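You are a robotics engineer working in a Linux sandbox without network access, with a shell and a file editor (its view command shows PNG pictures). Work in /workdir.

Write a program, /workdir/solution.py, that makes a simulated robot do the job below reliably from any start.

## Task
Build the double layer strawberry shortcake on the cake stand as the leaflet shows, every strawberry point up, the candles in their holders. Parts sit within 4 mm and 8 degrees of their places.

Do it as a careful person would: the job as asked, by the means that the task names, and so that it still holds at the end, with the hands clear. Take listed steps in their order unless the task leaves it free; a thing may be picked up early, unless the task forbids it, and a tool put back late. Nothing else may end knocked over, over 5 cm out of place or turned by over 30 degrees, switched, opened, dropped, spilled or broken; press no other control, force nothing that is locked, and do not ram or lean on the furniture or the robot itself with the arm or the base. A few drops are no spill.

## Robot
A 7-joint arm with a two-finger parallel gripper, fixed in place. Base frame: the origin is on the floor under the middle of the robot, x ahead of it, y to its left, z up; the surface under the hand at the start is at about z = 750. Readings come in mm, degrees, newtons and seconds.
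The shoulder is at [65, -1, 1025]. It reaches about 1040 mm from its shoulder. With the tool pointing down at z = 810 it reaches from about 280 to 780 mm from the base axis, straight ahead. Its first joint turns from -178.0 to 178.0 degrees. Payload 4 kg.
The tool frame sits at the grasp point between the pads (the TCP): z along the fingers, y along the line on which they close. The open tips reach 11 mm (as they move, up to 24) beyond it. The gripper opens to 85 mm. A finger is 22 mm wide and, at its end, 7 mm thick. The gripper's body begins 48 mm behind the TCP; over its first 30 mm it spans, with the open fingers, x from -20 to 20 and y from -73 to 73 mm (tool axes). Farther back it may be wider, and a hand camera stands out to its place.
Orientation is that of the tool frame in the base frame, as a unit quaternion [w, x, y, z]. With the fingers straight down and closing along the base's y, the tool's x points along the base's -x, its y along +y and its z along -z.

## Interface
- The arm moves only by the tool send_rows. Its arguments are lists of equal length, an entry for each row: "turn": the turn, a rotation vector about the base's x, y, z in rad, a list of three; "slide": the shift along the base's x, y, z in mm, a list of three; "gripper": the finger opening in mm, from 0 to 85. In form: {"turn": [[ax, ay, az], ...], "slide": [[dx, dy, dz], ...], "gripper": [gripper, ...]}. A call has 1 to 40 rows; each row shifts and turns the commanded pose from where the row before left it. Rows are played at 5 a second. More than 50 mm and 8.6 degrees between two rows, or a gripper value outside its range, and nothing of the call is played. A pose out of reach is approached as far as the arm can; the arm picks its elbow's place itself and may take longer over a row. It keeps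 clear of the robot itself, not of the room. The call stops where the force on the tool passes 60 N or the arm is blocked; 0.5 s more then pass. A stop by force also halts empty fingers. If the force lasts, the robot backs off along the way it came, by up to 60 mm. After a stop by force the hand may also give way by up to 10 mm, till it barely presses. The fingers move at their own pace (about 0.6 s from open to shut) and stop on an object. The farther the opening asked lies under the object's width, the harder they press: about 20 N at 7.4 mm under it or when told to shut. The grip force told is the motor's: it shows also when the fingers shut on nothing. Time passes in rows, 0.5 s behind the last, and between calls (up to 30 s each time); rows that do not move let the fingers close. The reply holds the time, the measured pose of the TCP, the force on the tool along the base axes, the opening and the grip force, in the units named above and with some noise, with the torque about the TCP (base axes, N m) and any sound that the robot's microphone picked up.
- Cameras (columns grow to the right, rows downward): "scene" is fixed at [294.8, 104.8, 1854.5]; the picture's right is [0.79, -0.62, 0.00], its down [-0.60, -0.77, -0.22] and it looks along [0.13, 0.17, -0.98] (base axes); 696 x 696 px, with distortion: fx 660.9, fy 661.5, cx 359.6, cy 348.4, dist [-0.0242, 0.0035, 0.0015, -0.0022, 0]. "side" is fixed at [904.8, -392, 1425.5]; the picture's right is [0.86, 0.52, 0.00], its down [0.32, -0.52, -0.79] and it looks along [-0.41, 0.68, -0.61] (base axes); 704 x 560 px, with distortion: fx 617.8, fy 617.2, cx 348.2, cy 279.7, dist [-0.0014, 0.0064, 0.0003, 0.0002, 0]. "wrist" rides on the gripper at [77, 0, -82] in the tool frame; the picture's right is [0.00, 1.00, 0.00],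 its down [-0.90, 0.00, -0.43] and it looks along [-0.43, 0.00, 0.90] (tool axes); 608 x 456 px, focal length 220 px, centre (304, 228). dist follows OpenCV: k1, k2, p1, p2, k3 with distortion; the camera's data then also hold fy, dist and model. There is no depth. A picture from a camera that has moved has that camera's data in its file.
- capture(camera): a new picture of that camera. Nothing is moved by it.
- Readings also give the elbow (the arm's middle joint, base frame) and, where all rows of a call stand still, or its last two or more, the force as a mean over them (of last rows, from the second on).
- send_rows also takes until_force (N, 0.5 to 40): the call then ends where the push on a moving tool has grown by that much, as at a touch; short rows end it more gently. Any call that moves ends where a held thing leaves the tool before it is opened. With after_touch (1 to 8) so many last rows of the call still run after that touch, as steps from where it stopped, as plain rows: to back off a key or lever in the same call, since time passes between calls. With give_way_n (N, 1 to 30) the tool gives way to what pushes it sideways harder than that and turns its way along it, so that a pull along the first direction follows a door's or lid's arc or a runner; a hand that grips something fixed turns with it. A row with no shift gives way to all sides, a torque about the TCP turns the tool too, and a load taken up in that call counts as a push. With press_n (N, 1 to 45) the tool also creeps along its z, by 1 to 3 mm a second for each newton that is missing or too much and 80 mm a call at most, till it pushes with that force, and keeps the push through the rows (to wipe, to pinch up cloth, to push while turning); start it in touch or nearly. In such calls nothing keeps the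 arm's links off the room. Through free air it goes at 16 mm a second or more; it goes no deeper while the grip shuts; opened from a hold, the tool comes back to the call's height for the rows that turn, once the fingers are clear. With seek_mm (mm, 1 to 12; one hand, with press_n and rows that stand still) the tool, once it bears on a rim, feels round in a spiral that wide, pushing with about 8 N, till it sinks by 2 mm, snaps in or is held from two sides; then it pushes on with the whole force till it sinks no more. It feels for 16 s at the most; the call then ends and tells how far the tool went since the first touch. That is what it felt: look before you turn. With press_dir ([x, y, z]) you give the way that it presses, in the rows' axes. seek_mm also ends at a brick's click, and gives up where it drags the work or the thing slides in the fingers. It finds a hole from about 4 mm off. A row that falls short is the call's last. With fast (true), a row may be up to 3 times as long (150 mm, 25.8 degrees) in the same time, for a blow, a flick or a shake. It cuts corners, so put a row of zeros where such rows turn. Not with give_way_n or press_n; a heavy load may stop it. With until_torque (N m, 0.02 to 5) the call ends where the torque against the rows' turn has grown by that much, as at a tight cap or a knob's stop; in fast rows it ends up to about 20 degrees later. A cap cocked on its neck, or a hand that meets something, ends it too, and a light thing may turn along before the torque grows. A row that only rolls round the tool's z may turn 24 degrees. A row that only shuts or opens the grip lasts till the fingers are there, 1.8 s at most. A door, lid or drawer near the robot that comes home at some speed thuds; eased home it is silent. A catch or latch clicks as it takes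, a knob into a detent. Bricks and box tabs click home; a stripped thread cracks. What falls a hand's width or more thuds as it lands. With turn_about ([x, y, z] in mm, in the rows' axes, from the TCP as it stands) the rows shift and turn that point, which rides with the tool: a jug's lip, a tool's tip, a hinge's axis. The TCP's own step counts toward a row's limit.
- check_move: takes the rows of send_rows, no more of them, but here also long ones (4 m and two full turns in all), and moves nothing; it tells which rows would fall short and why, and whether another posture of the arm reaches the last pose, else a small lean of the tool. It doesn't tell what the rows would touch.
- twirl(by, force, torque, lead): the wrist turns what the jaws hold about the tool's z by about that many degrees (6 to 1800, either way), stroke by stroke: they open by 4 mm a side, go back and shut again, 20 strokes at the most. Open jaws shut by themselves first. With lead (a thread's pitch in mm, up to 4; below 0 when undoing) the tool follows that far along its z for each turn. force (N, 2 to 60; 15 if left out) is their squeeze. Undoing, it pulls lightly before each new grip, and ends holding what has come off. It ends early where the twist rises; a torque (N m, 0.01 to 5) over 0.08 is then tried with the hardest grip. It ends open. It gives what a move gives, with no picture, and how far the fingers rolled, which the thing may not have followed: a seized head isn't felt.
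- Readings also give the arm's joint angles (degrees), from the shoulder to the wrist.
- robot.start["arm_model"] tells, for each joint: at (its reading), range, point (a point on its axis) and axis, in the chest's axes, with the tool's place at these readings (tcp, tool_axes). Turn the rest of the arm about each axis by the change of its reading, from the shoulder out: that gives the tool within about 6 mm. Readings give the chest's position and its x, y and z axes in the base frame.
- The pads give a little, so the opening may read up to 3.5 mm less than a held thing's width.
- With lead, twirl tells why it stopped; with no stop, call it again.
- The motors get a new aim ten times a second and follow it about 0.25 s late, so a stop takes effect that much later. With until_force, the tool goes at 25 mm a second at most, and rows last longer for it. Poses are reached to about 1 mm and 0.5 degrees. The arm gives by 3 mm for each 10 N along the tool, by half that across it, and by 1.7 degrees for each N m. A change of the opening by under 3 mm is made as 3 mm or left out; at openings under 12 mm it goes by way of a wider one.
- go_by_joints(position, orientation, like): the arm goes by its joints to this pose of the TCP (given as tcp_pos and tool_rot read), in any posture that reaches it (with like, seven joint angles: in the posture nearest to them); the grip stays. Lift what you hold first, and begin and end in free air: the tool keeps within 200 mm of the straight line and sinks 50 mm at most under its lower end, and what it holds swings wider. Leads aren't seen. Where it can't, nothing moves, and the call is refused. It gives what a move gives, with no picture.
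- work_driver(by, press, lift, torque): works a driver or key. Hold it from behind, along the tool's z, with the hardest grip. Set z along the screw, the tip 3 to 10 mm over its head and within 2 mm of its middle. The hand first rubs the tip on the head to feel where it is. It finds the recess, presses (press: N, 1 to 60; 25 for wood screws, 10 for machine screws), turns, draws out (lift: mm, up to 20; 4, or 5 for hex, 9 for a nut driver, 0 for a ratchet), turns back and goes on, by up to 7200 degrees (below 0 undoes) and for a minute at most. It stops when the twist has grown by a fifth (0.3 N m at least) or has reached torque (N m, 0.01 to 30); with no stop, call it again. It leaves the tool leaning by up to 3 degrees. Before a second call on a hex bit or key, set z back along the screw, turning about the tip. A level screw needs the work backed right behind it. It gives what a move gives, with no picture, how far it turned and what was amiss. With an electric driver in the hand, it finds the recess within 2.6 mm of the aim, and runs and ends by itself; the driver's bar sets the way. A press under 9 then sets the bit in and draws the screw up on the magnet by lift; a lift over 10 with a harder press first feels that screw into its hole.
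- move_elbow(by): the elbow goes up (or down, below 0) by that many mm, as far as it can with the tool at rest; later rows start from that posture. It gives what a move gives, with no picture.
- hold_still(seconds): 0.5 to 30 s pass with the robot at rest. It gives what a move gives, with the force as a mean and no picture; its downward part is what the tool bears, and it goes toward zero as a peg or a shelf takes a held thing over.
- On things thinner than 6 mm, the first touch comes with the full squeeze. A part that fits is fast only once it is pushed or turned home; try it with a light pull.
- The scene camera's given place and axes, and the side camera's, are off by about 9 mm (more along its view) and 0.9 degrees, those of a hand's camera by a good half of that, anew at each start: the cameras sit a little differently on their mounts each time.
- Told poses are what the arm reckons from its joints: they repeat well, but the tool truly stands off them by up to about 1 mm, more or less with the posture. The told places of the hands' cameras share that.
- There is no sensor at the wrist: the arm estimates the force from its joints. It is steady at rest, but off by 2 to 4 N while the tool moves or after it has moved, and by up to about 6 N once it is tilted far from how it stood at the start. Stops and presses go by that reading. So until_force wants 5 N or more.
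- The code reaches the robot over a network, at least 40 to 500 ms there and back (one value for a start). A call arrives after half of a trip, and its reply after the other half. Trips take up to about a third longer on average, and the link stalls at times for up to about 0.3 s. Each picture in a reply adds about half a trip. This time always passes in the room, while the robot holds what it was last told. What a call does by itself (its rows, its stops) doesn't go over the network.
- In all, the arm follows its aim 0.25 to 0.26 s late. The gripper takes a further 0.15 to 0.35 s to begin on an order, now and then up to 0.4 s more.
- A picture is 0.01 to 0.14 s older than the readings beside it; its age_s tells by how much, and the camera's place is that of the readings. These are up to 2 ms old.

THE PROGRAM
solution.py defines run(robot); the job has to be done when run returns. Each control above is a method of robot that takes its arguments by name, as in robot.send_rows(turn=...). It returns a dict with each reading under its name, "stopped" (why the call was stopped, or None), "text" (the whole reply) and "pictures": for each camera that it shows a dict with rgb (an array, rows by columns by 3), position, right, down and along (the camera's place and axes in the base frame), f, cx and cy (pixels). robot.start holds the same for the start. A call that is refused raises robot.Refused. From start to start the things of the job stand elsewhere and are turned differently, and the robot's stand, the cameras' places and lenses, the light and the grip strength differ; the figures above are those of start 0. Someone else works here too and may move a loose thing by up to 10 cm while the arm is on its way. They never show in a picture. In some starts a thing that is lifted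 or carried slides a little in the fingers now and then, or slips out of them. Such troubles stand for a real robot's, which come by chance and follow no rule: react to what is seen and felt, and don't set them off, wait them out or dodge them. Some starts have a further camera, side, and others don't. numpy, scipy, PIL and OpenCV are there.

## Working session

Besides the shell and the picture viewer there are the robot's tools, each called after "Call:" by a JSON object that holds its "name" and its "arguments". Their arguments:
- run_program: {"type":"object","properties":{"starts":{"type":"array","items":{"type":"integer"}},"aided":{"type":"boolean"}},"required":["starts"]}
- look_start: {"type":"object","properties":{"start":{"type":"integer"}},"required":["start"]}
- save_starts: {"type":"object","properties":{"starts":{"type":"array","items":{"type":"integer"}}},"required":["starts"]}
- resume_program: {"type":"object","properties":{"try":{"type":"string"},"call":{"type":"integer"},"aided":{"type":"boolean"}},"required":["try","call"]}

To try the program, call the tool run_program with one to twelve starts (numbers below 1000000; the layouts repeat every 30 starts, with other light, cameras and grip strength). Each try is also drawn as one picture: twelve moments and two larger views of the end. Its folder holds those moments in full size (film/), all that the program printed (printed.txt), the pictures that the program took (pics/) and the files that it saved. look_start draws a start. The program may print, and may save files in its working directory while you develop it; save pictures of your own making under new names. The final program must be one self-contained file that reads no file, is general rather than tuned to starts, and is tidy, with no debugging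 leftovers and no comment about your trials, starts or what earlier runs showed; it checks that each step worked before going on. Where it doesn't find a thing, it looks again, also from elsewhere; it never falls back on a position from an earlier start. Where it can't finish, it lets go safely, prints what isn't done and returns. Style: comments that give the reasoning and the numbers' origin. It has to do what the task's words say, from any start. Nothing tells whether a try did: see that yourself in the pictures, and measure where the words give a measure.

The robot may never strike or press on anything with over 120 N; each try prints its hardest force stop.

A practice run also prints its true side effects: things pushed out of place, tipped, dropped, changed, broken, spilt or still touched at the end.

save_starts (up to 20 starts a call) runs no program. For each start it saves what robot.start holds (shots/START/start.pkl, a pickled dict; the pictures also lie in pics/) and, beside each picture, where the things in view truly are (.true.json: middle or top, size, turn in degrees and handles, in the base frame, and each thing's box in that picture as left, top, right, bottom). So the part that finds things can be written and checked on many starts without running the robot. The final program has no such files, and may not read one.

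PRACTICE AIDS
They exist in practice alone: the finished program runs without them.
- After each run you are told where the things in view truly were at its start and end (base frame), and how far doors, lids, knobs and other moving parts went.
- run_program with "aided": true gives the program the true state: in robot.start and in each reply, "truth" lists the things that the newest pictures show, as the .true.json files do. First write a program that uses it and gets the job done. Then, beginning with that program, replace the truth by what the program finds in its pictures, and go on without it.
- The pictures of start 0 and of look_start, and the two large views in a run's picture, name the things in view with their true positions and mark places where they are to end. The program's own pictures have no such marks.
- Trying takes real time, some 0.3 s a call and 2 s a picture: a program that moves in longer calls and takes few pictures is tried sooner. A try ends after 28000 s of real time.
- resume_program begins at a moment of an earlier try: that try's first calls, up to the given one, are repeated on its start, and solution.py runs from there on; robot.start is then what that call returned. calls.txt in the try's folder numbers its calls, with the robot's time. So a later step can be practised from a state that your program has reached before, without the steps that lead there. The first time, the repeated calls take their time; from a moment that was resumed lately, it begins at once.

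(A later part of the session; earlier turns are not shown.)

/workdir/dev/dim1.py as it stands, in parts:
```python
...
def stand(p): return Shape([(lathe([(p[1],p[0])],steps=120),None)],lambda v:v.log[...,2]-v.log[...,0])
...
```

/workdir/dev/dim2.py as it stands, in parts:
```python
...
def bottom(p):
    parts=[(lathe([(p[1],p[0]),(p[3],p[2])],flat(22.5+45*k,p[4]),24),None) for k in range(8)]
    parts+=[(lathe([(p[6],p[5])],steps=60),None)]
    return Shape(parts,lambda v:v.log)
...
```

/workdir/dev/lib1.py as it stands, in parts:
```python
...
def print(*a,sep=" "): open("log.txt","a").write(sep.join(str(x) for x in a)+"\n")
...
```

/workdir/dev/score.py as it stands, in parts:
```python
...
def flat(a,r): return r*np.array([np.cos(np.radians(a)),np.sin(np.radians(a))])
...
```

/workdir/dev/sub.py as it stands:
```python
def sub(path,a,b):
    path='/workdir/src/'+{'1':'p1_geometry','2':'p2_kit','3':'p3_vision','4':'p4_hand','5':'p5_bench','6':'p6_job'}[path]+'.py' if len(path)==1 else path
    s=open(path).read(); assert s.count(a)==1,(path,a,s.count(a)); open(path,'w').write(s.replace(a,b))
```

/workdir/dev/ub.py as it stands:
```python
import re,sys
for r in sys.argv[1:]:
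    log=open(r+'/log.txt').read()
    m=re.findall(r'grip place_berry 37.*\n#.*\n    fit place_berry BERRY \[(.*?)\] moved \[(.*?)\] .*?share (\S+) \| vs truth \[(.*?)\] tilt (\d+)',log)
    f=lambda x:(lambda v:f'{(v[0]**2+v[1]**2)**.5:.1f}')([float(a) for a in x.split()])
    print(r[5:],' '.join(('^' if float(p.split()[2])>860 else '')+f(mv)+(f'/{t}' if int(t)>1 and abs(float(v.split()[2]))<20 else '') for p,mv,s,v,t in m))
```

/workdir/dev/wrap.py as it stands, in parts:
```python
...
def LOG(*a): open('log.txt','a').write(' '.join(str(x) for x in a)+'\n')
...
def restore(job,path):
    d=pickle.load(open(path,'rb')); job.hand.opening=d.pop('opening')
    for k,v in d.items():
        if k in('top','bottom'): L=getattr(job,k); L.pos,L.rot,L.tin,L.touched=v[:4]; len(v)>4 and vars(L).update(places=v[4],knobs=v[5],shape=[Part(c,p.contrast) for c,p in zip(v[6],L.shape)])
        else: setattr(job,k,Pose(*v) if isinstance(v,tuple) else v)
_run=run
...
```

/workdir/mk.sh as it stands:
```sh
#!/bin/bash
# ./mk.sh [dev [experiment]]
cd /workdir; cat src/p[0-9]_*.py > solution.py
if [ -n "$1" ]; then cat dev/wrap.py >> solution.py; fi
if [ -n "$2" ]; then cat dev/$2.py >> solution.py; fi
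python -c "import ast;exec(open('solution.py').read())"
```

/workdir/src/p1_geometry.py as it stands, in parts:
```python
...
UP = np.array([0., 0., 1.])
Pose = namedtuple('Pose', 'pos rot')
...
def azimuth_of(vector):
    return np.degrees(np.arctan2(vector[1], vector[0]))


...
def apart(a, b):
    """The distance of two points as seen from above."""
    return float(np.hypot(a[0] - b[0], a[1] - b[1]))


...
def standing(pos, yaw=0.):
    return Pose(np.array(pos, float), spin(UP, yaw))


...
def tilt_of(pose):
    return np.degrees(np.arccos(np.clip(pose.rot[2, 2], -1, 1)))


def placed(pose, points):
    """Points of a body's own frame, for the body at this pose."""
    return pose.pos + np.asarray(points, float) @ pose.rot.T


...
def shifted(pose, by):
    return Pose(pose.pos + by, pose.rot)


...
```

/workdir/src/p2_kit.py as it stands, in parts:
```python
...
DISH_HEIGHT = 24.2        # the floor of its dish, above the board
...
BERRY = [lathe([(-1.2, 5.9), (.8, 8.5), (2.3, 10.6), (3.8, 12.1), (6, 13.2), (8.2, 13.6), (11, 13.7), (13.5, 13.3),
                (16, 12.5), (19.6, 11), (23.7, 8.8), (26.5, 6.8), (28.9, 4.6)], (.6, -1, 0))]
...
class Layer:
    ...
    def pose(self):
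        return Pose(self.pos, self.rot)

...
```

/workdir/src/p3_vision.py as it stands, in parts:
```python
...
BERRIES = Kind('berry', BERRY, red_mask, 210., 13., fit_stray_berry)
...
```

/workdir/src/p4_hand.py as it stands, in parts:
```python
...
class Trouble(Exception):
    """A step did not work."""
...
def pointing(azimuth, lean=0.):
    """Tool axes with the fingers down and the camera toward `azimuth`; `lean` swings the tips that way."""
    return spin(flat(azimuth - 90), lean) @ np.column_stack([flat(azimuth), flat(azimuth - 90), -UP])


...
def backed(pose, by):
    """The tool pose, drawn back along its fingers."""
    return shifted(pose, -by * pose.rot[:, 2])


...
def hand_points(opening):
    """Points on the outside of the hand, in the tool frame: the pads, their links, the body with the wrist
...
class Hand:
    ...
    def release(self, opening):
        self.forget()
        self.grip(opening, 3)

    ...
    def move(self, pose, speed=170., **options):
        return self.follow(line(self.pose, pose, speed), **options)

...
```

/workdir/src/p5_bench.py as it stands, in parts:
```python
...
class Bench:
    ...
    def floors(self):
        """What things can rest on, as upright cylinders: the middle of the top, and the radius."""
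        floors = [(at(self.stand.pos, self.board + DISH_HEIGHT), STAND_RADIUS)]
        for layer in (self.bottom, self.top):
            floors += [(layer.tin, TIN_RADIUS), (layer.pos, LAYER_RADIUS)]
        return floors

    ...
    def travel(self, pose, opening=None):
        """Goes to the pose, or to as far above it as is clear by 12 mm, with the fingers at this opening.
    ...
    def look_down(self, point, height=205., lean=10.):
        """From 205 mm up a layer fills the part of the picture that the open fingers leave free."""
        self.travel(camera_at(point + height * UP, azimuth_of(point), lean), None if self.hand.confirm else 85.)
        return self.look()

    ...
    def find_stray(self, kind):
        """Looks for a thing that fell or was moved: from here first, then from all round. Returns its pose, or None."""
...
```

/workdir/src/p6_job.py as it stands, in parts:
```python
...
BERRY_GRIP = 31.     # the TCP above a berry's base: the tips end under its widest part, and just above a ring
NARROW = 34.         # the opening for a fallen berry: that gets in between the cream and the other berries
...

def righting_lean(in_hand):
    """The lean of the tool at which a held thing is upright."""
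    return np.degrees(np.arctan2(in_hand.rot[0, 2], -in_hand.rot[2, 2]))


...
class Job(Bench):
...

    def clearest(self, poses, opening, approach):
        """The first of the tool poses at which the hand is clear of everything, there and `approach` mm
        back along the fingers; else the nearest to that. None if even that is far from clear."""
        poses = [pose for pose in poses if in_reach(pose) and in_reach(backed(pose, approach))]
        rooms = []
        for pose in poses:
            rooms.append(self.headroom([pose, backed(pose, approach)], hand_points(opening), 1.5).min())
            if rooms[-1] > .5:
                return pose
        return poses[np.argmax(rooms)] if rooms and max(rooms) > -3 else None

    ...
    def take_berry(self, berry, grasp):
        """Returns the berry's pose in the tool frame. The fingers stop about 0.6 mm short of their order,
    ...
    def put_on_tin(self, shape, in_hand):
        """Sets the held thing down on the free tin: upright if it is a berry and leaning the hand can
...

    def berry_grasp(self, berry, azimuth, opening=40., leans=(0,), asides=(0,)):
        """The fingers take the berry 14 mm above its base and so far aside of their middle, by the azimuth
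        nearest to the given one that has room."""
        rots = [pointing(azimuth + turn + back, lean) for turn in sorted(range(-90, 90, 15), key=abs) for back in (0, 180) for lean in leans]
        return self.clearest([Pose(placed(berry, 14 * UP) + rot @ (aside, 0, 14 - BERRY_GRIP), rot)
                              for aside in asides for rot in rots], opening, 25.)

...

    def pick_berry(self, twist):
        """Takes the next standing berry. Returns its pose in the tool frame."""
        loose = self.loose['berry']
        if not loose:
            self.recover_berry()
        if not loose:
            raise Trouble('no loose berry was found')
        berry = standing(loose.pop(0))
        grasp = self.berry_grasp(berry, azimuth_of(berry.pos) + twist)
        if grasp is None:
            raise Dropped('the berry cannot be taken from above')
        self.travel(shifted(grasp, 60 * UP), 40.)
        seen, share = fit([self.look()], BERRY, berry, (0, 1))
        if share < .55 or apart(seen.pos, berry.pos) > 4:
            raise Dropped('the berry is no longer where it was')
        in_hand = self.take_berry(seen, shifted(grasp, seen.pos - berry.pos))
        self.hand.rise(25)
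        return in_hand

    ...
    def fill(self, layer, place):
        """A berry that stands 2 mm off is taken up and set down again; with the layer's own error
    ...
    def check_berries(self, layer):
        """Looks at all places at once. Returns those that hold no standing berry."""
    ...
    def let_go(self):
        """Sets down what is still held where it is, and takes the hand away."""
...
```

View /workdir/view/b.png

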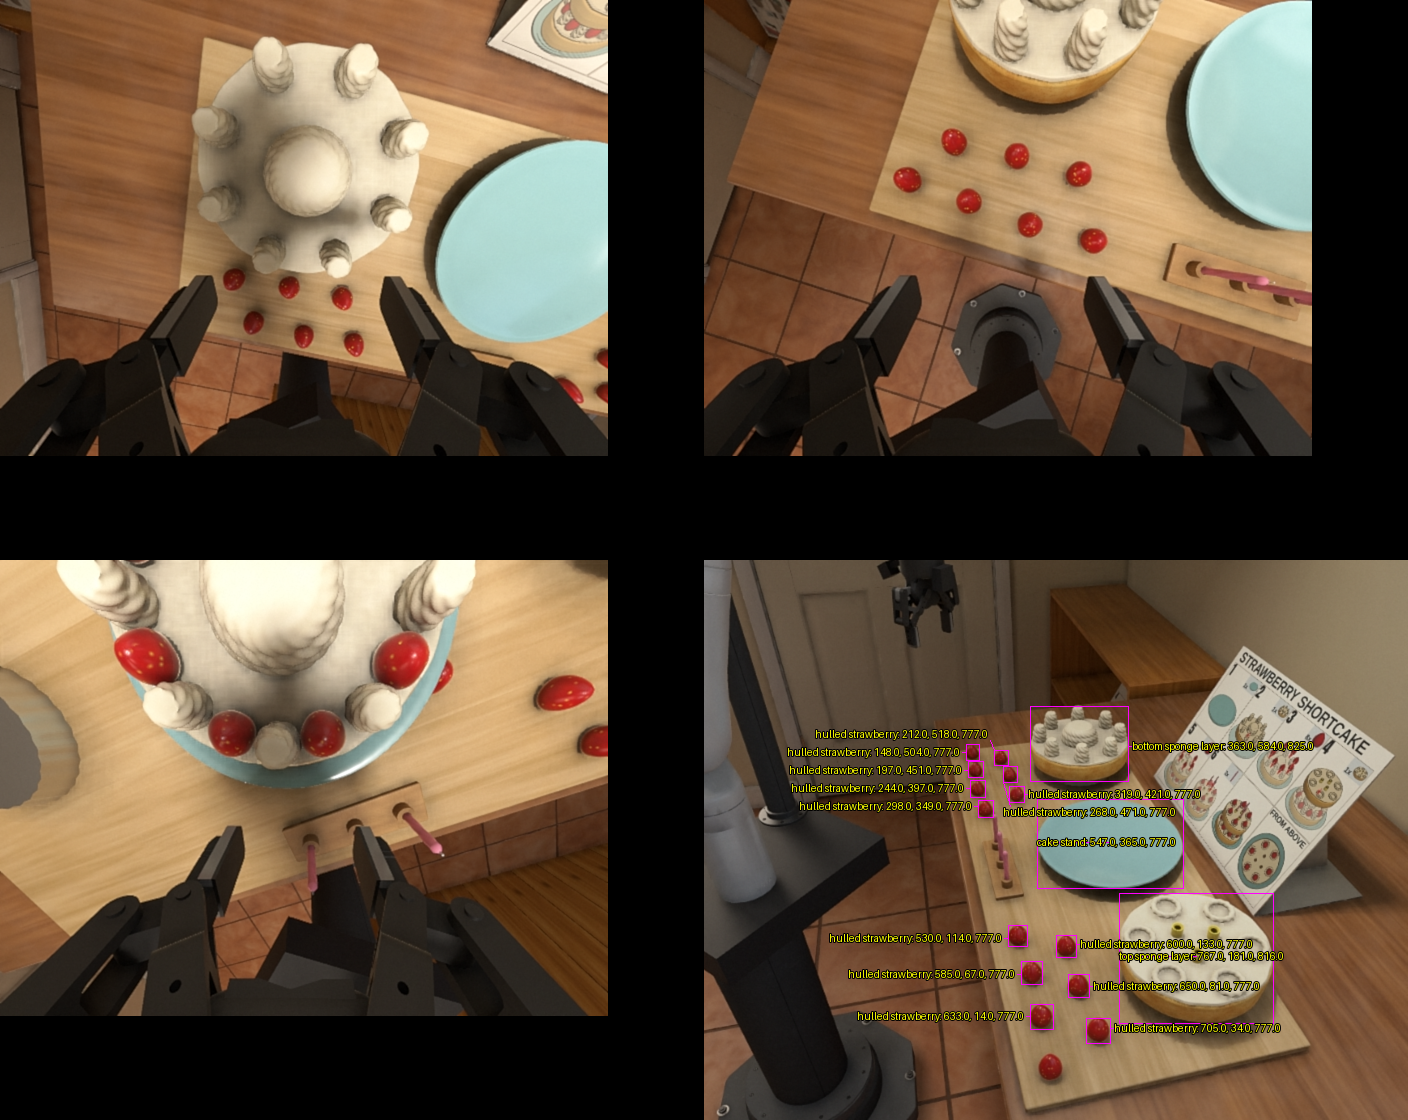

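```bash
cd /workdir && python - <<'EOF'
exec(open('dev/sub.py').read())
s=open('src/p6_job.py').read()
a=s.index('    def berry_grasp(self'); b=s.index('    def pick_berry(self')
s=s[:a]+'''    def stray_grasp(self, berry):
        """A grasp for a berry that lies any way, or None; and the shift that it needs before it can be lifted, or None."""
        # With the camera on the side of the point, leaning the hand outward turns the point up.
        azimuth, leans = azimuth_of(berry.rot[:, 2]), (-20, 0, 25) if tilt_of(berry) > 60 else (0, 25, -20)
        if berry.pos[2] > self.board + DISH_HEIGHT:
            # Between the cream and the other berries there is just room for the pads; brushing them does no harm.
            poses = berry_grasps(berry, azimuth, leans, (0, 3, -3, 6, -6))
            return next(filter(None, (self.clearest(poses, NARROW, 25., margin) for margin in (1.5, .5, -.7))), None), None
        grasp = self.clearest(berry_grasps(berry, azimuth, leans), NARROW, 25.)
        if grasp is not None:
            return grasp, None
        # It has rolled against the stand, a tin or a layer. The very edge of the pads, 11 mm from their middle, draws it out.
        middle = placed(berry, 14 * UP)
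        beside, _ = min(self.floors(), key=lambda floor: abs(apart(floor[0], middle) - floor[1]))
        away = azimuth_of(middle - beside)
        rots = [rot for lean in (0, 20, 40) for rot in (pointing(away + 180, lean), pointing(away, -lean))]
        poses = [backed(Pose(middle + flat(away, aside), rot), BERRY_GRIP - 14) for aside in np.arange(3, 10.1, .5) for rot in rots]
        return self.clearest(poses, NARROW, 25.), flat(away, 30)

    def recover_berry(self):
        """Finds a berry that fell or was moved and makes it the next to be taken, standing it up if need be."""
        hand = self.hand
        for _ in range(6):
            berry = self.find_stray(BERRIES)
            if berry is None:
                return
            foot = placed(berry, 13 * UP) - 13 * UP
            if tilt_of(berry) < 12 and self.clearest(berry_grasps(standing(foot), azimuth_of(foot)), 40., 25.) is not None:
                self.loose['berry'].insert(0, foot)
                return
            grasp, way_out = self.stray_grasp(berry)
            if grasp is None:
                if way_out is not None and self.loose['berry']:
                    return   # on the board it can wait; there is more room once the top layer has left its tin
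                raise Trouble('a fallen berry lies where the fingers have no room')
            try:
                self.travel(backed(grasp, 50), NARROW)
                hand.move(backed(grasp, 30))
                in_hand = self.take_berry(berry, grasp)
                if way_out is None:
                    hand.move(backed(grasp, 25), 60.)
                    self.put_on_tin(BERRY, in_hand)
                    continue
                hand.move(shifted(grasp, way_out), 30.)
                hand.release(40)
                hand.move(backed(hand.pose, 45), 60.)
            except Trouble:
                if hand.confirm:   # only empty fingers can try again
                    raise
            self.look_down(berry.pos, 150.)

'''+s[b:]
open('src/p6_job.py','w').write(s)
sub('6', "self.berry_grasp(berry, azimuth_of(berry.pos) + twist)", "self.clearest(berry_grasps(berry, azimuth_of(berry.pos) + twist), 40., 25.)")
sub('6', '''    def clearest(self, poses, opening, approach):''', '''    def clearest(self, poses, opening, approach, margin=1.5):''')
sub('6', "hand_points(opening), 1.5).min())", "hand_points(opening), margin).min())")
sub('6', '''def righting_lean(in_hand):''', '''def berry_grasps(berry, azimuth, leans=(0,), asides=(0,)):
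    """Tool poses that take a berry 14 mm above its base, so far aside of the pads' middle; those near this azimuth first."""
    rots = [pointing(azimuth + turn + back, lean) for turn in sorted(range(-90, 90, 15), key=abs) for back in (0, 180) for lean in leans]
    return [Pose(placed(berry, 14 * UP) + rot @ (aside, 0, 14 - BERRY_GRIP), rot) for aside in asides for rot in rots]


def righting_lean(in_hand):''')
EOF
cat > dev/g17.py <<'EOF'

def experiment(robot):
    job=Job(robot); restore(job,'/workdir/runs/079_start196/state_188_fill.pk'); job.loose['berry'].pop(0); job.hand.opening=27.3
    job.recover_berry(); job.fill(job.bottom,job.bottom.places[7]); print(job.check_berries(job.bottom), len(job.loose['berry'])); job.let_go()
EOF
grep -n "restore" dev/k*.py dev/g*.py dev/t*.py dev/s*.py | head -5; ./mk.sh dev g17
```

```text
dev/g17.py:3:    job=Job(robot); restore(job,'/workdir/runs/079_start196/state_188_fill.pk'); job.loose['berry'].pop(0); job.hand.opening=27.3
dev/s4.py:14:def restore(job,path):
dev/s4.py:18:    job=Job(Fake(standing([0,0,0.]))); restore(job,'runs/052_start3/state_272_fill.pk')
```

```bash
cd /workdir && cat > dev/emb.py <<'EOF'
import sys,base64
# emb.py STATE NAME : writes dev/exp.py = embedded state + dev/NAME.py
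open('dev/exp.py','w').write(f"\nimport base64\ndef resumed(robot):\n    open('in.pk','wb').write(base64.b64decode({base64.b64encode(open(sys.argv[1],'rb').read())!r}))\n    job=Job(robot); restore(job,'in.pk'); return job\n"+open(f'dev/{sys.argv[2]}.py').read())
EOF
cat > dev/g17.py <<'EOF'

def experiment(robot):
    job=resumed(robot); job.loose['berry'].pop(0); job.hand.opening=27.3
    job.recover_berry(); job.fill(job.bottom,job.bottom.places[7]); print(job.check_berries(job.bottom), len(job.loose['berry'])); job.let_go()
EOF
python dev/emb.py runs/079_start196/state_188_fill.pk g17 && ./mk.sh dev exp
```

```text
(no output)
```

Call:
{"name": "resume_program", "arguments": {"try": "079_start196", "call": 199, "aided": true}}

```text
start 196: the program ran to its end; ended at 510 s after 79 calls; force stops 0; side effects: none; picture: runs/080_start196/film.png
truly, at the start (base frame, mm): cake stand middle [547.0, 365.0, 777.0], turned -45.0 degrees; bottom sponge layer middle [363.0, 584.0, 825.0], turned -35.0 degrees; top sponge layer middle [767.0, 181.0, 816.0], turned -35.0 degrees; hulled strawberry middle [298.0, 349.0, 777.0], turned -45.0 degrees; hulled strawberry middle [319.0, 421.0, 777.0], turned 2.0 degrees; hulled strawberry middle [244.0, 397.0, 777.0], turned 49.0 degrees; hulled strawberry middle [268.0, 471.0, 777.0], turned 96.0 degrees; hulled strawberry middle [197.0, 451.0, 777.0], turned 143.0 degrees; hulled strawberry middle [212.0, 518.0, 777.0], turned -170.0 degrees; hulled strawberry middle [148.0, 504.0, 777.0], turned -123.0 degrees; hulled strawberry middle [530.0, 114.0, 777.0], turned -76.0 degrees; hulled strawberry middle [600.0, 133.0, 777.0], turned -29.0 degrees; hulled strawberry middle [585.0, 67.0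, 777.0], turned 18.0 degrees; hulled strawberry middle [650.0, 81.0, 777.0], turned 65.0 degrees; hulled strawberry middle [633.0, 14.0, 777.0], turned 112.0 degrees; hulled strawberry middle [705.0, 34.0, 777.0], turned 159.0 degrees
truly, at the end (base frame, mm): cake stand middle [547.0, 365.0, 777.0], turned -45.0 degrees; bottom sponge layer middle [548.0, 365.0, 821.0], turned -45.0 degrees; top sponge layer middle [767.0, 181.0, 816.0], turned -35.0 degrees; hulled strawberry middle [548.0, 289.0, 840.0], turned -67.0 degrees; hulled strawberry middle [494.0, 312.0, 840.0], turned -18.0 degrees; hulled strawberry middle [472.0, 365.0, 840.0], turned 29.0 degrees; hulled strawberry middle [494.0, 419.0, 840.0], turned 76.0 degrees; hulled strawberry middle [548.0, 441.0, 840.0], turned 115.0 degrees; hulled strawberry middle [601.0, 419.0, 840.0], turned 157.0 degrees; hulled strawberry middle [623.0, 366.0, 840.0], turned -166.0 degrees; hulled strawberry middle [601.0, 311.0, 840.0], turned -62.0 degrees; hulled strawberry middle [600.0, 133.0, 777.0], turned -29.0 degrees; hulled strawberry middle [585.0, 67.0, 777.0], turned 18.0 degrees; hulled strawberry middle [650.0, 81.0, 777.0], turned 65.0 degrees; hulled strawberry middle [633.0, 14.0, 777.0], turned 112.0 degrees; hulled strawberry middle [705.0, 34.0, 777.0], turned 159.0 degrees
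[] 6
```

```bash
cd /workdir; cat runs/080_start196/log.txt | cut -c1-200; python dev/score.py runs/079_* 2>&1 | cut -c1-250; python dev/ub.py runs/079_* 2>&1 | tail -14 | cut -c1-250; grep -h "RAISE\|STOP" runs/079_*/log.txt | cut -c1-120 | sort | uniq -c
```

```text
> recover_berry c0 t378
#1 c1 t378 find_stray [602.1, 310.9, 901.0] w27.2/0.0 F [1.0, 0.2, 0.0]
#2 c3 t383 find_stray [423.0, 258.5, 1013.9] w85.2/0.1 F [1.8, -1.0, -0.4]
#3 c5 t387 find_stray [291.9, 446.4, 1013.6] w85.2/0.1 F [0.4, -1.0, -0.3]
#4 c7 t393 find_stray [620.7, 127.6, 1013.8] w85.2/0.0 F [0.2, 1.3, -1.3]
> inspect c7 t393
#5 c9 t397 inspect [440.0, 305.4, 891.5] w60.0/0.0 F [-0.5, -0.2, 0.1]
#6 c11 t400 inspect [565.1, 239.5, 893.6] w60.0/0.1 F [-1.4, -0.1, -0.4]
#7 c13 t403 inspect [525.4, 102.4, 847.1] w60.0/0.1 F [0.3, 1.3, 0.7]
  = inspect [568.8 242.  762. ] yaw -0.1 axis [ 3.1 -2.6 99.9] [([569.0, 242.0, 777.0], -76.0, 0)]
  grip take_berry 28.4 -> 28.4/0.6 Fz -1.2
  grip take_berry -1 -> 28.4/0.7 Fz -1.4
#8 c23 t421 recover_berry [575.6, 203.4, 793.3] w28.0/0.0 F [-0.3, 1.0, -0.6]
#9 c25 t427 recover_berry [512.5, 217.3, 891.0] w84.8/0.0 F [0.5, -0.8, 0.3]
#10 c26 t427 find_stray [512.5, 217.3, 891.0] w84.8/0.0 F [0.5, -0.8, 0.3]
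> inspect c26 t427
#11 c28 t430 inspect [440.5, 300.5, 891.1] w60.0/0.1 F [0.6, 0.0, -1.0]
#12 c30 t433 inspect [566.6, 234.0, 893.5] w60.0/0.1 F [-1.8, -0.8, -0.7]
#13 c32 t436 inspect [524.7, 97.0, 846.5] w60.0/0.1 F [0.5, 0.8, -1.2]
  = inspect [570.6 237.2 762. ] yaw 0.0 axis [  2.1  -0.4 100. ] [([570.0, 237.0, 777.0], -74.0, 0)]
  grip take_berry 28.4 -> 28.8/0.0 Fz -0.9
  grip take_berry -1 -> 28.8/0.1 Fz -0.9
  grip take_berry 33.4 -> 34.0/0.0 Fz -1.0
  grip take_berry 27.8 -> 28.0/0.0 Fz -0.8
  grip take_berry -1 -> 28.0/0.8 Fz -1.0
  grip take_berry 33.4 -> 33.2/0.0 Fz -1.1
  grip take_berry 27.3 -> 27.6/1.2 Fz -1.1
  grip take_berry -1 -> 27.6/0.8 Fz -0.8
  grip recover_berry 40.0 -> 40.4/0.0 Fz -0.5
#14 c51 t469 recover_berry [514.0, 213.3, 890.8] w85.2/0.0 F [-0.4, -0.6, -0.1]
#15 c52 t469 find_stray [514.0, 213.3, 890.8] w85.2/0.0 F [-0.4, -0.6, -0.1]
> inspect c52 t469
#16 c54 t472 inspect [449.1, 279.6, 892.1] w60.4/0.0 F [-0.3, -0.7, 0.0]
#17 c56 t475 inspect [571.6, 208.0, 890.4] w60.4/0.1 F [-0.6, -0.1, -0.1]
#18 c58 t478 inspect [525.0, 74.2, 846.9] w60.4/0.0 F [0.7, 2.2, 0.0]
  = inspect [576.2 208.9 762.3] yaw -0.0 axis [  0.6   2.6 100. ] [([576.0, 209.0, 777.0], -70.0, 0)]
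> fill c58 t478
> place_berry c58 t478
#19 c60 t482 pick_berry [576.3, 208.8, 853.0] w40.4/0.0 F [0.1, -0.6, -0.5]
    fit pick_berry BERRY [576.6 209.1 762.3] moved [ 0.3 -0.1  0. ] yaw 0.0 tilt 0.0 share 0.88 | vs truth [0.6 0.1 0.3] tilt 0
  grip take_berry 27.3 -> 27.6/1.1 Fz -0.5
  grip take_berry -1 -> 27.6/0.4 Fz -0.4
#20 c67 t492 place_berry [602.4, 311.9, 901.1] w27.6/0.8 F [-0.1, -2.0, 0.3]
    fit approach BOTTOM [545.8 365.  824.2] moved [ 0.7 -0.2  0. ] yaw -0.0 tilt 0.0 share 0.42 | vs truth [-2.2  0.  -0.3] tilt 0 yaw -45.0
    lead 6.7 off 2.3
    fit place_berry BERRY [603.  311.5 869.9] moved [ 0.5 -0.3 -0. ] yaw 7.7 tilt 0.3 share 0.66 | vs truth [ 1.1 -0.4 -0.1] tilt 0
#21 c69 t495 place_berry [601.4, 311.3, 864.7] w27.6/0.1 F [-0.1, -0.1, 1.7]
  grip place_berry 37.0 -> 36.4/0.1 Fz 0.8
#22 c76 t504 place_berry [600.5, 311.6, 900.7] w36.4/0.1 F [0.3, -0.2, -1.2]
    fit place_berry BERRY [601.  310.5 824.2] moved [-0.8 -0.9  0. ] yaw 0.0 tilt 0.0 share 0.77 | vs truth [-0.  -0.5 -0.8] tilt 0
  = error 1.19
> check_berries c76 t504
#23 c78 t507 check_berries [494.4, 328.7, 963.2] w84.8/0.0 F [1.0, -0.9, -2.2]
    fit approach BOTTOM [548.2 365.2 824.2] moved [ 0.1 -0.1  0. ] yaw 0.1 tilt 0.0 share 0.51 | vs truth [ 0.2  0.2 -0.3] tilt 0 yaw -45.0
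    lead 11.7 off 0.2
    fit check_berries BERRY [624.5 365.6 824.2] moved [0.5 0.4 0. ] yaw 0.0 tilt 0.0 share 0.88 | vs truth [ 1.5 -0.4 -0.8] tilt 0
    fit check_berries BERRY [602.  419.6 824.2] moved [0.4 0.7 0. ] yaw 0.0 tilt 0.0 share 0.86 | vs truth [ 1.   0.6 -0.8] tilt 0
    fit check_berries BERRY [548.  442.  824.2] moved [0.1 0.9 0. ] yaw 0.0 tilt 0.0 share 0.96 | vs truth [-0.   1.  -0.8] tilt 0
    fit check_berries BERRY [493.8 419.9 824.2] moved [-0.4  1.2  0. ] yaw 0.0 tilt 0.0 share 0.85 | vs truth [-0.2  0.9 -0.8] tilt 0
    fit check_berries BERRY [471.7 364.5 824.2] moved [-0.2 -0.5  0. ] yaw 0.0 tilt 0.0 share 0.91 | vs truth [-0.3 -0.5 -0.8] tilt 0
    fit check_berries BERRY [493.8 311.7 824.2] moved [-0.5  0.4  0. ] yaw 0.0 tilt 0.0 share 0.90 | vs truth [-0.2 -0.3 -0.8] tilt 0
    fit check_berries BERRY [548.2 288.5 824.2] moved [ 0.2 -0.5  0. ] yaw 0.0 tilt 0.0 share 0.88 | vs truth [ 0.2 -0.5 -0.8] tilt 0
    fit check_berries BERRY [601.7 310.4 824.2] moved [-0.1 -1.   0. ] yaw 0.0 tilt 0.0 share 0.94 | vs truth [ 0.7 -0.6 -0.8] tilt 0
079_start125 bot (array([-1.,  0.]), 0.0) top (array([-1.,  0.]), 0.0, 0) str ['0'] nudges 5 raise 0 stop 1
    before 1.0 1.0 0.8 0.0 0.4 0.0 1.3 0.0 | after 1.0 1.0 1.0 0.0 1.3 0.0 1.3 0.0 | upper - 1.6 0.8 0.9 0.6 0.6
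079_start183 bot (array([0., 0.]), 0.0) top (array([0., 0.]), 0.0, 0) str ['0'] nudges 4 raise 1 stop 1
    before 0.4 0.0 0.4 0.0 0.4 1.4 0.4 1.0 | after 0.8 0.0 0.8 0.0 0.4 1.4 0.4 1.0 | upper - 0.8 0.6 0.9 1.7 1.7
079_start186 bot (array([0., 0.]), 0.0) top (array([0., 0.]), 0.0, 0) str ['0'] nudges 3 raise 0 stop 1
    before 0.8 0.0 1.5 1.0 1.3 0.0 0.8 1.4 | after 0.8 0.0 1.5 1.0 1.8 0.0 0.8 1.4 | upper - 0.8 0.8 0.9 1.6/3 1.7
079_start189 bot (array([0., 1.]), 0.0) top (array([0., 1.]), 0.0, 0) str ['0'] nudges 2 raise 0 stop 1
    before 0.8 1.0 0.4 1.0 0.4 1.0 0.4 1.0 | after 1.0 1.0 0.4 1.0 0.4 1.0 0.8 1.0 | upper - 1.4 1.5 0.9 0.8 0.8
079_start191 bot (array([0., 0.]), 0.0) top (array([ 0., -1.]), 0.0, 0) str ['0'] nudges 4 raise 1 stop 1
    before 0.4 0.0 0.4 1.0 0.4 1.0 0.8 1.0 | after 0.4 0.0 0.4 1.0 0.4 1.0 1.0 1.0 | upper - 0.8 0.7 0.9 0.8 0.8
079_start193 bot (array([ 0., -1.]), 0.0) top (array([ 0., -2.]), 0.0, 0) str ['0'] nudges 4 raise 0 stop 1
    before 1.3 1.0 2.1 1.4 0.8 1.0 1.0 1.0 | after 2.4 1.4 2.1 2.2 1.0 1.0 0.8 1.0 | upper - 2.7 2.6 0.9 1.6 1.7
079_start196 bot (array([1., 0.]), 0.0) top (array([ 220., -184.]), 10.0, 0) str ['0'] nudges 2 raise 3 stop 1
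    before - - - - - - - - | after - 1.0 0.4 1.0 0.8 1.0 1.0 1.0 | upper - - - - - -
079_start198 bot (array([0., 0.]), 0.0) top (array([ 0., -1.]), 0.0, 0) str ['0'] nudges 3 raise 0 stop 1
    before 0.8 0.0 1.5 1.0 0.8 1.0 1.0 1.0 | after 0.8 0.0 1.5 1.0 0.8 1.0 1.0 0.0 | upper - 0.8 2.1 1.3 1.5 0.8
079_start199 bot (array([1., 0.]), 0.0) top (array([0., 0.]), 0.0, 0) str ['0'] nudges 2 raise 0 stop 1
    before 0.8 1.0 0.4 1.4 0.8 1.0 1.9 1.0 | after 1.0 1.0 0.4 1.4 0.8 1.0 1.9 1.0 | upper - 0.8 0.7 0.1 1.7 0.8
079_start30 bot (array([1., 0.]), 0.0) top (array([2., 0.]), 0.0, 0) str ['0'] nudges 4 raise 1 stop 1
    before 0.4 0.0 0.8 1.0 0.8 0.0 0.8 1.0 | after 0.4 0.0 0.8 1.0 0.8 1.4 0.8 1.0 | upper - 1.5 1.5 1.3 1.6 2.7
079_start40 bot (array([-1.,  1.]), 0.0) top (array([-1.,  0.]), 0.0, 0) str ['0'] nudges 4 raise 1 stop 1
    before 1.0 2.2 1.3 1.0 0.4 1.0 0.4 1.4 | after 1.0 1.4 1.3 1.0 0.4 1.0 0.8 1.4 | upper - 0.8 0.8 0.1 0.8 0.8
079_start43 bot (array([0., 0.]), 0.0) top (array([ 0., -1.]), 0.0, 0) str ['0'] nudges 5 raise 0 stop 1
    before 0.8 1.0 0.8 0.0 0.4 1.0 0.4 0.0 | after 0.8 1.0 0.8 0.0 0.8 1.0 0.4 0.0 | upper - 2.7 1.7 1.3 2.3 2.3
079_start125 0.5 0.4 0.2 0.9 0.4 0.9 0.1 0.7 ^0.6 ^0.7 ^0.4 ^0.8 ^0.3 ^0.6/2
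079_start183 0.3 0.4 0.5 0.5 0.9 0.8 0.9 0.3 ^0.2 ^0.3 ^0.4 ^0.5 ^0.6 ^0.8
079_start186 0.4 0.7 1.0 1.8 1.0 0.3 1.0 0.3 ^0.8 ^0.7 ^0.4 ^0.9 ^1.3/6 ^0.9/2
079_start189 0.2 0.4 0.8 1.1 0.8 0.6 1.2 0.2 ^0.5 ^0.5 ^0.5 ^0.2 ^0.5 ^0.6
079_start191 0.3 0.1 0.4 0.9 0.6 0.4 0.5 0.5 ^0.6 ^0.5 ^0.6 ^0.9 ^1.0 ^0.6
079_start193 0.9 0.8 1.0 0.6 1.1 0.6 0.4 0.9 ^0.9 ^0.8 ^0.4/2 ^0.4/2 ^1.4/3 ^0.7/3
079_start196 0.1 0.5 0.3 0.7 1.1 0.8 0.4
079_start198 0.8 1.0 0.9 0.3 0.7 0.6 0.3 0.8 ^0.2 ^1.3/3 ^0.7 ^0.1 ^1.0 ^0.7/3
079_start199 0.7 1.1 0.5 0.4 0.5 1.1 0.5 0.5 ^0.6 ^1.0/4 ^0.3 ^0.4 ^0.4/2 ^0.4
079_start30 0.3 0.0 0.3 0.9 0.4 0.2 0.5 0.4 ^0.8 ^0.4/5 ^0.3 ^0.7 ^0.4 ^0.4
079_start40 0.5 0.9 0.9 0.5 0.4 0.3 0.6 0.1 ^0.1 ^0.9 ^0.2 ^0.2 ^0.2/2 ^0.5
079_start43 0.8 0.5 0.2 0.5 1.2 0.6 0.9 0.4 ^0.4 ^0.8 ^0.7 ^0.8/2 ^0.1 ^0.1
      1   RAISE fill Trouble('a fallen berry lies where the fingers have no room')
      2   RAISE place_berry Dropped('the berry is no longer where it was')
      2   RAISE place_berry Dropped('there was no berry between the fingers')
      1   RAISE place_berry Dropped('what was held slipped out of the fingers')
      1   RAISE recover_berry Trouble('a fallen berry lies where the fingers have no room')
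      1   STOP feel_height stopped in row 28: the force on the tool changed by as much  [540.9, 372.8, 809.6] 0.0 17.7
      1   STOP feel_height stopped in row 28: the force on the tool changed by as much  [548.3, 364.7, 810.0] 0.0 20.2
      1   STOP feel_height stopped in row 28: the force on the tool changed by as much  [548.7, 368.5, 809.7] 0.0 25.5
      1   STOP feel_height stopped in row 28: the force on the tool changed by as much  [556.0, 372.6, 809.6] 0.0 24.7
      1   STOP feel_height stopped in row 28: the force on the tool changed by as much  [556.4, 356.3, 809.6] 0.0 34.0
      1   STOP feel_height stopped in row 29: the force on the tool changed by as much  [536.1, 376.1, 810.0] 0.0 16.4
      1   STOP feel_height stopped in row 29: the force on the tool changed by as much  [544.2, 372.5, 809.7] 0.0 24.3
      1   STOP feel_height stopped in row 29: the force on the tool changed by as much  [544.6, 363.9, 809.9] 0.0 22.7
      1   STOP feel_height stopped in row 29: the force on the tool changed by as much  [548.6, 364.8, 809.9] 0.0 34.3
      1   STOP feel_height stopped in row 29: the force on the tool changed by as much  [549.0, 368.3, 809.7] 0.0 20.7
      1   STOP feel_height stopped in row 29: the force on the tool changed by as much  [557.0, 364.5, 809.9] 0.0 34.0
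      1   STOP feel_height stopped in row 30: the force on the tool changed by as much  [544.6, 376.2, 809.3] 0.0 34.5
```

```bash
cd /workdir && cat > dev/g18.py <<'EOF'

def experiment(robot):
    rng=np.random.default_rng(int(robot.start['pictures']['wrist']['rgb'].astype(np.int64).sum())+SALT)
    due={'place_berry':{int(rng.integers(1,9)),int(rng.integers(10,16))} if BERRY_DROPS else set(),'insert_candle':{int(rng.integers(1,4))}}; count={'place_berry':0,'insert_candle':0}
    class R:
        def __init__(s,r): s.r=r
        def __getattr__(s,n): return getattr(s.r,n)
        def send_rows(s,**k):
            names=[]; f=sys._getframe()
            while f: names.append(f.f_code.co_name); f=f.f_back
            who=[n for n in due if n in names]
            way=np.cumsum(np.linalg.norm(k['slide'],axis=1))
            if who and 'approach' in names and way[-1]>100:
                who=who[0]; count[who]+=1
                if count[who] in due[who]:
                    i=min(int(np.searchsorted(way,rng.uniform(0,way[-1]))),len(way)-4); g=list(k['gripper'])
                    g[i:i+3]=[max(g[0]+6,16)]*3; k['gripper']=g
                    LOG('FAKE slip',who,count[who],'at',JOB.hand.pose.pos+np.sum(k['slide'][:i+1],axis=0),'stand',JOB.stand.pos)
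            return s.r.send_rows(**k)
    robot.r=R(robot.r); _run(robot)
SALT=0; BERRY_DROPS=True
EOF
./mk.sh dev g18
```

```text
(no output)
```

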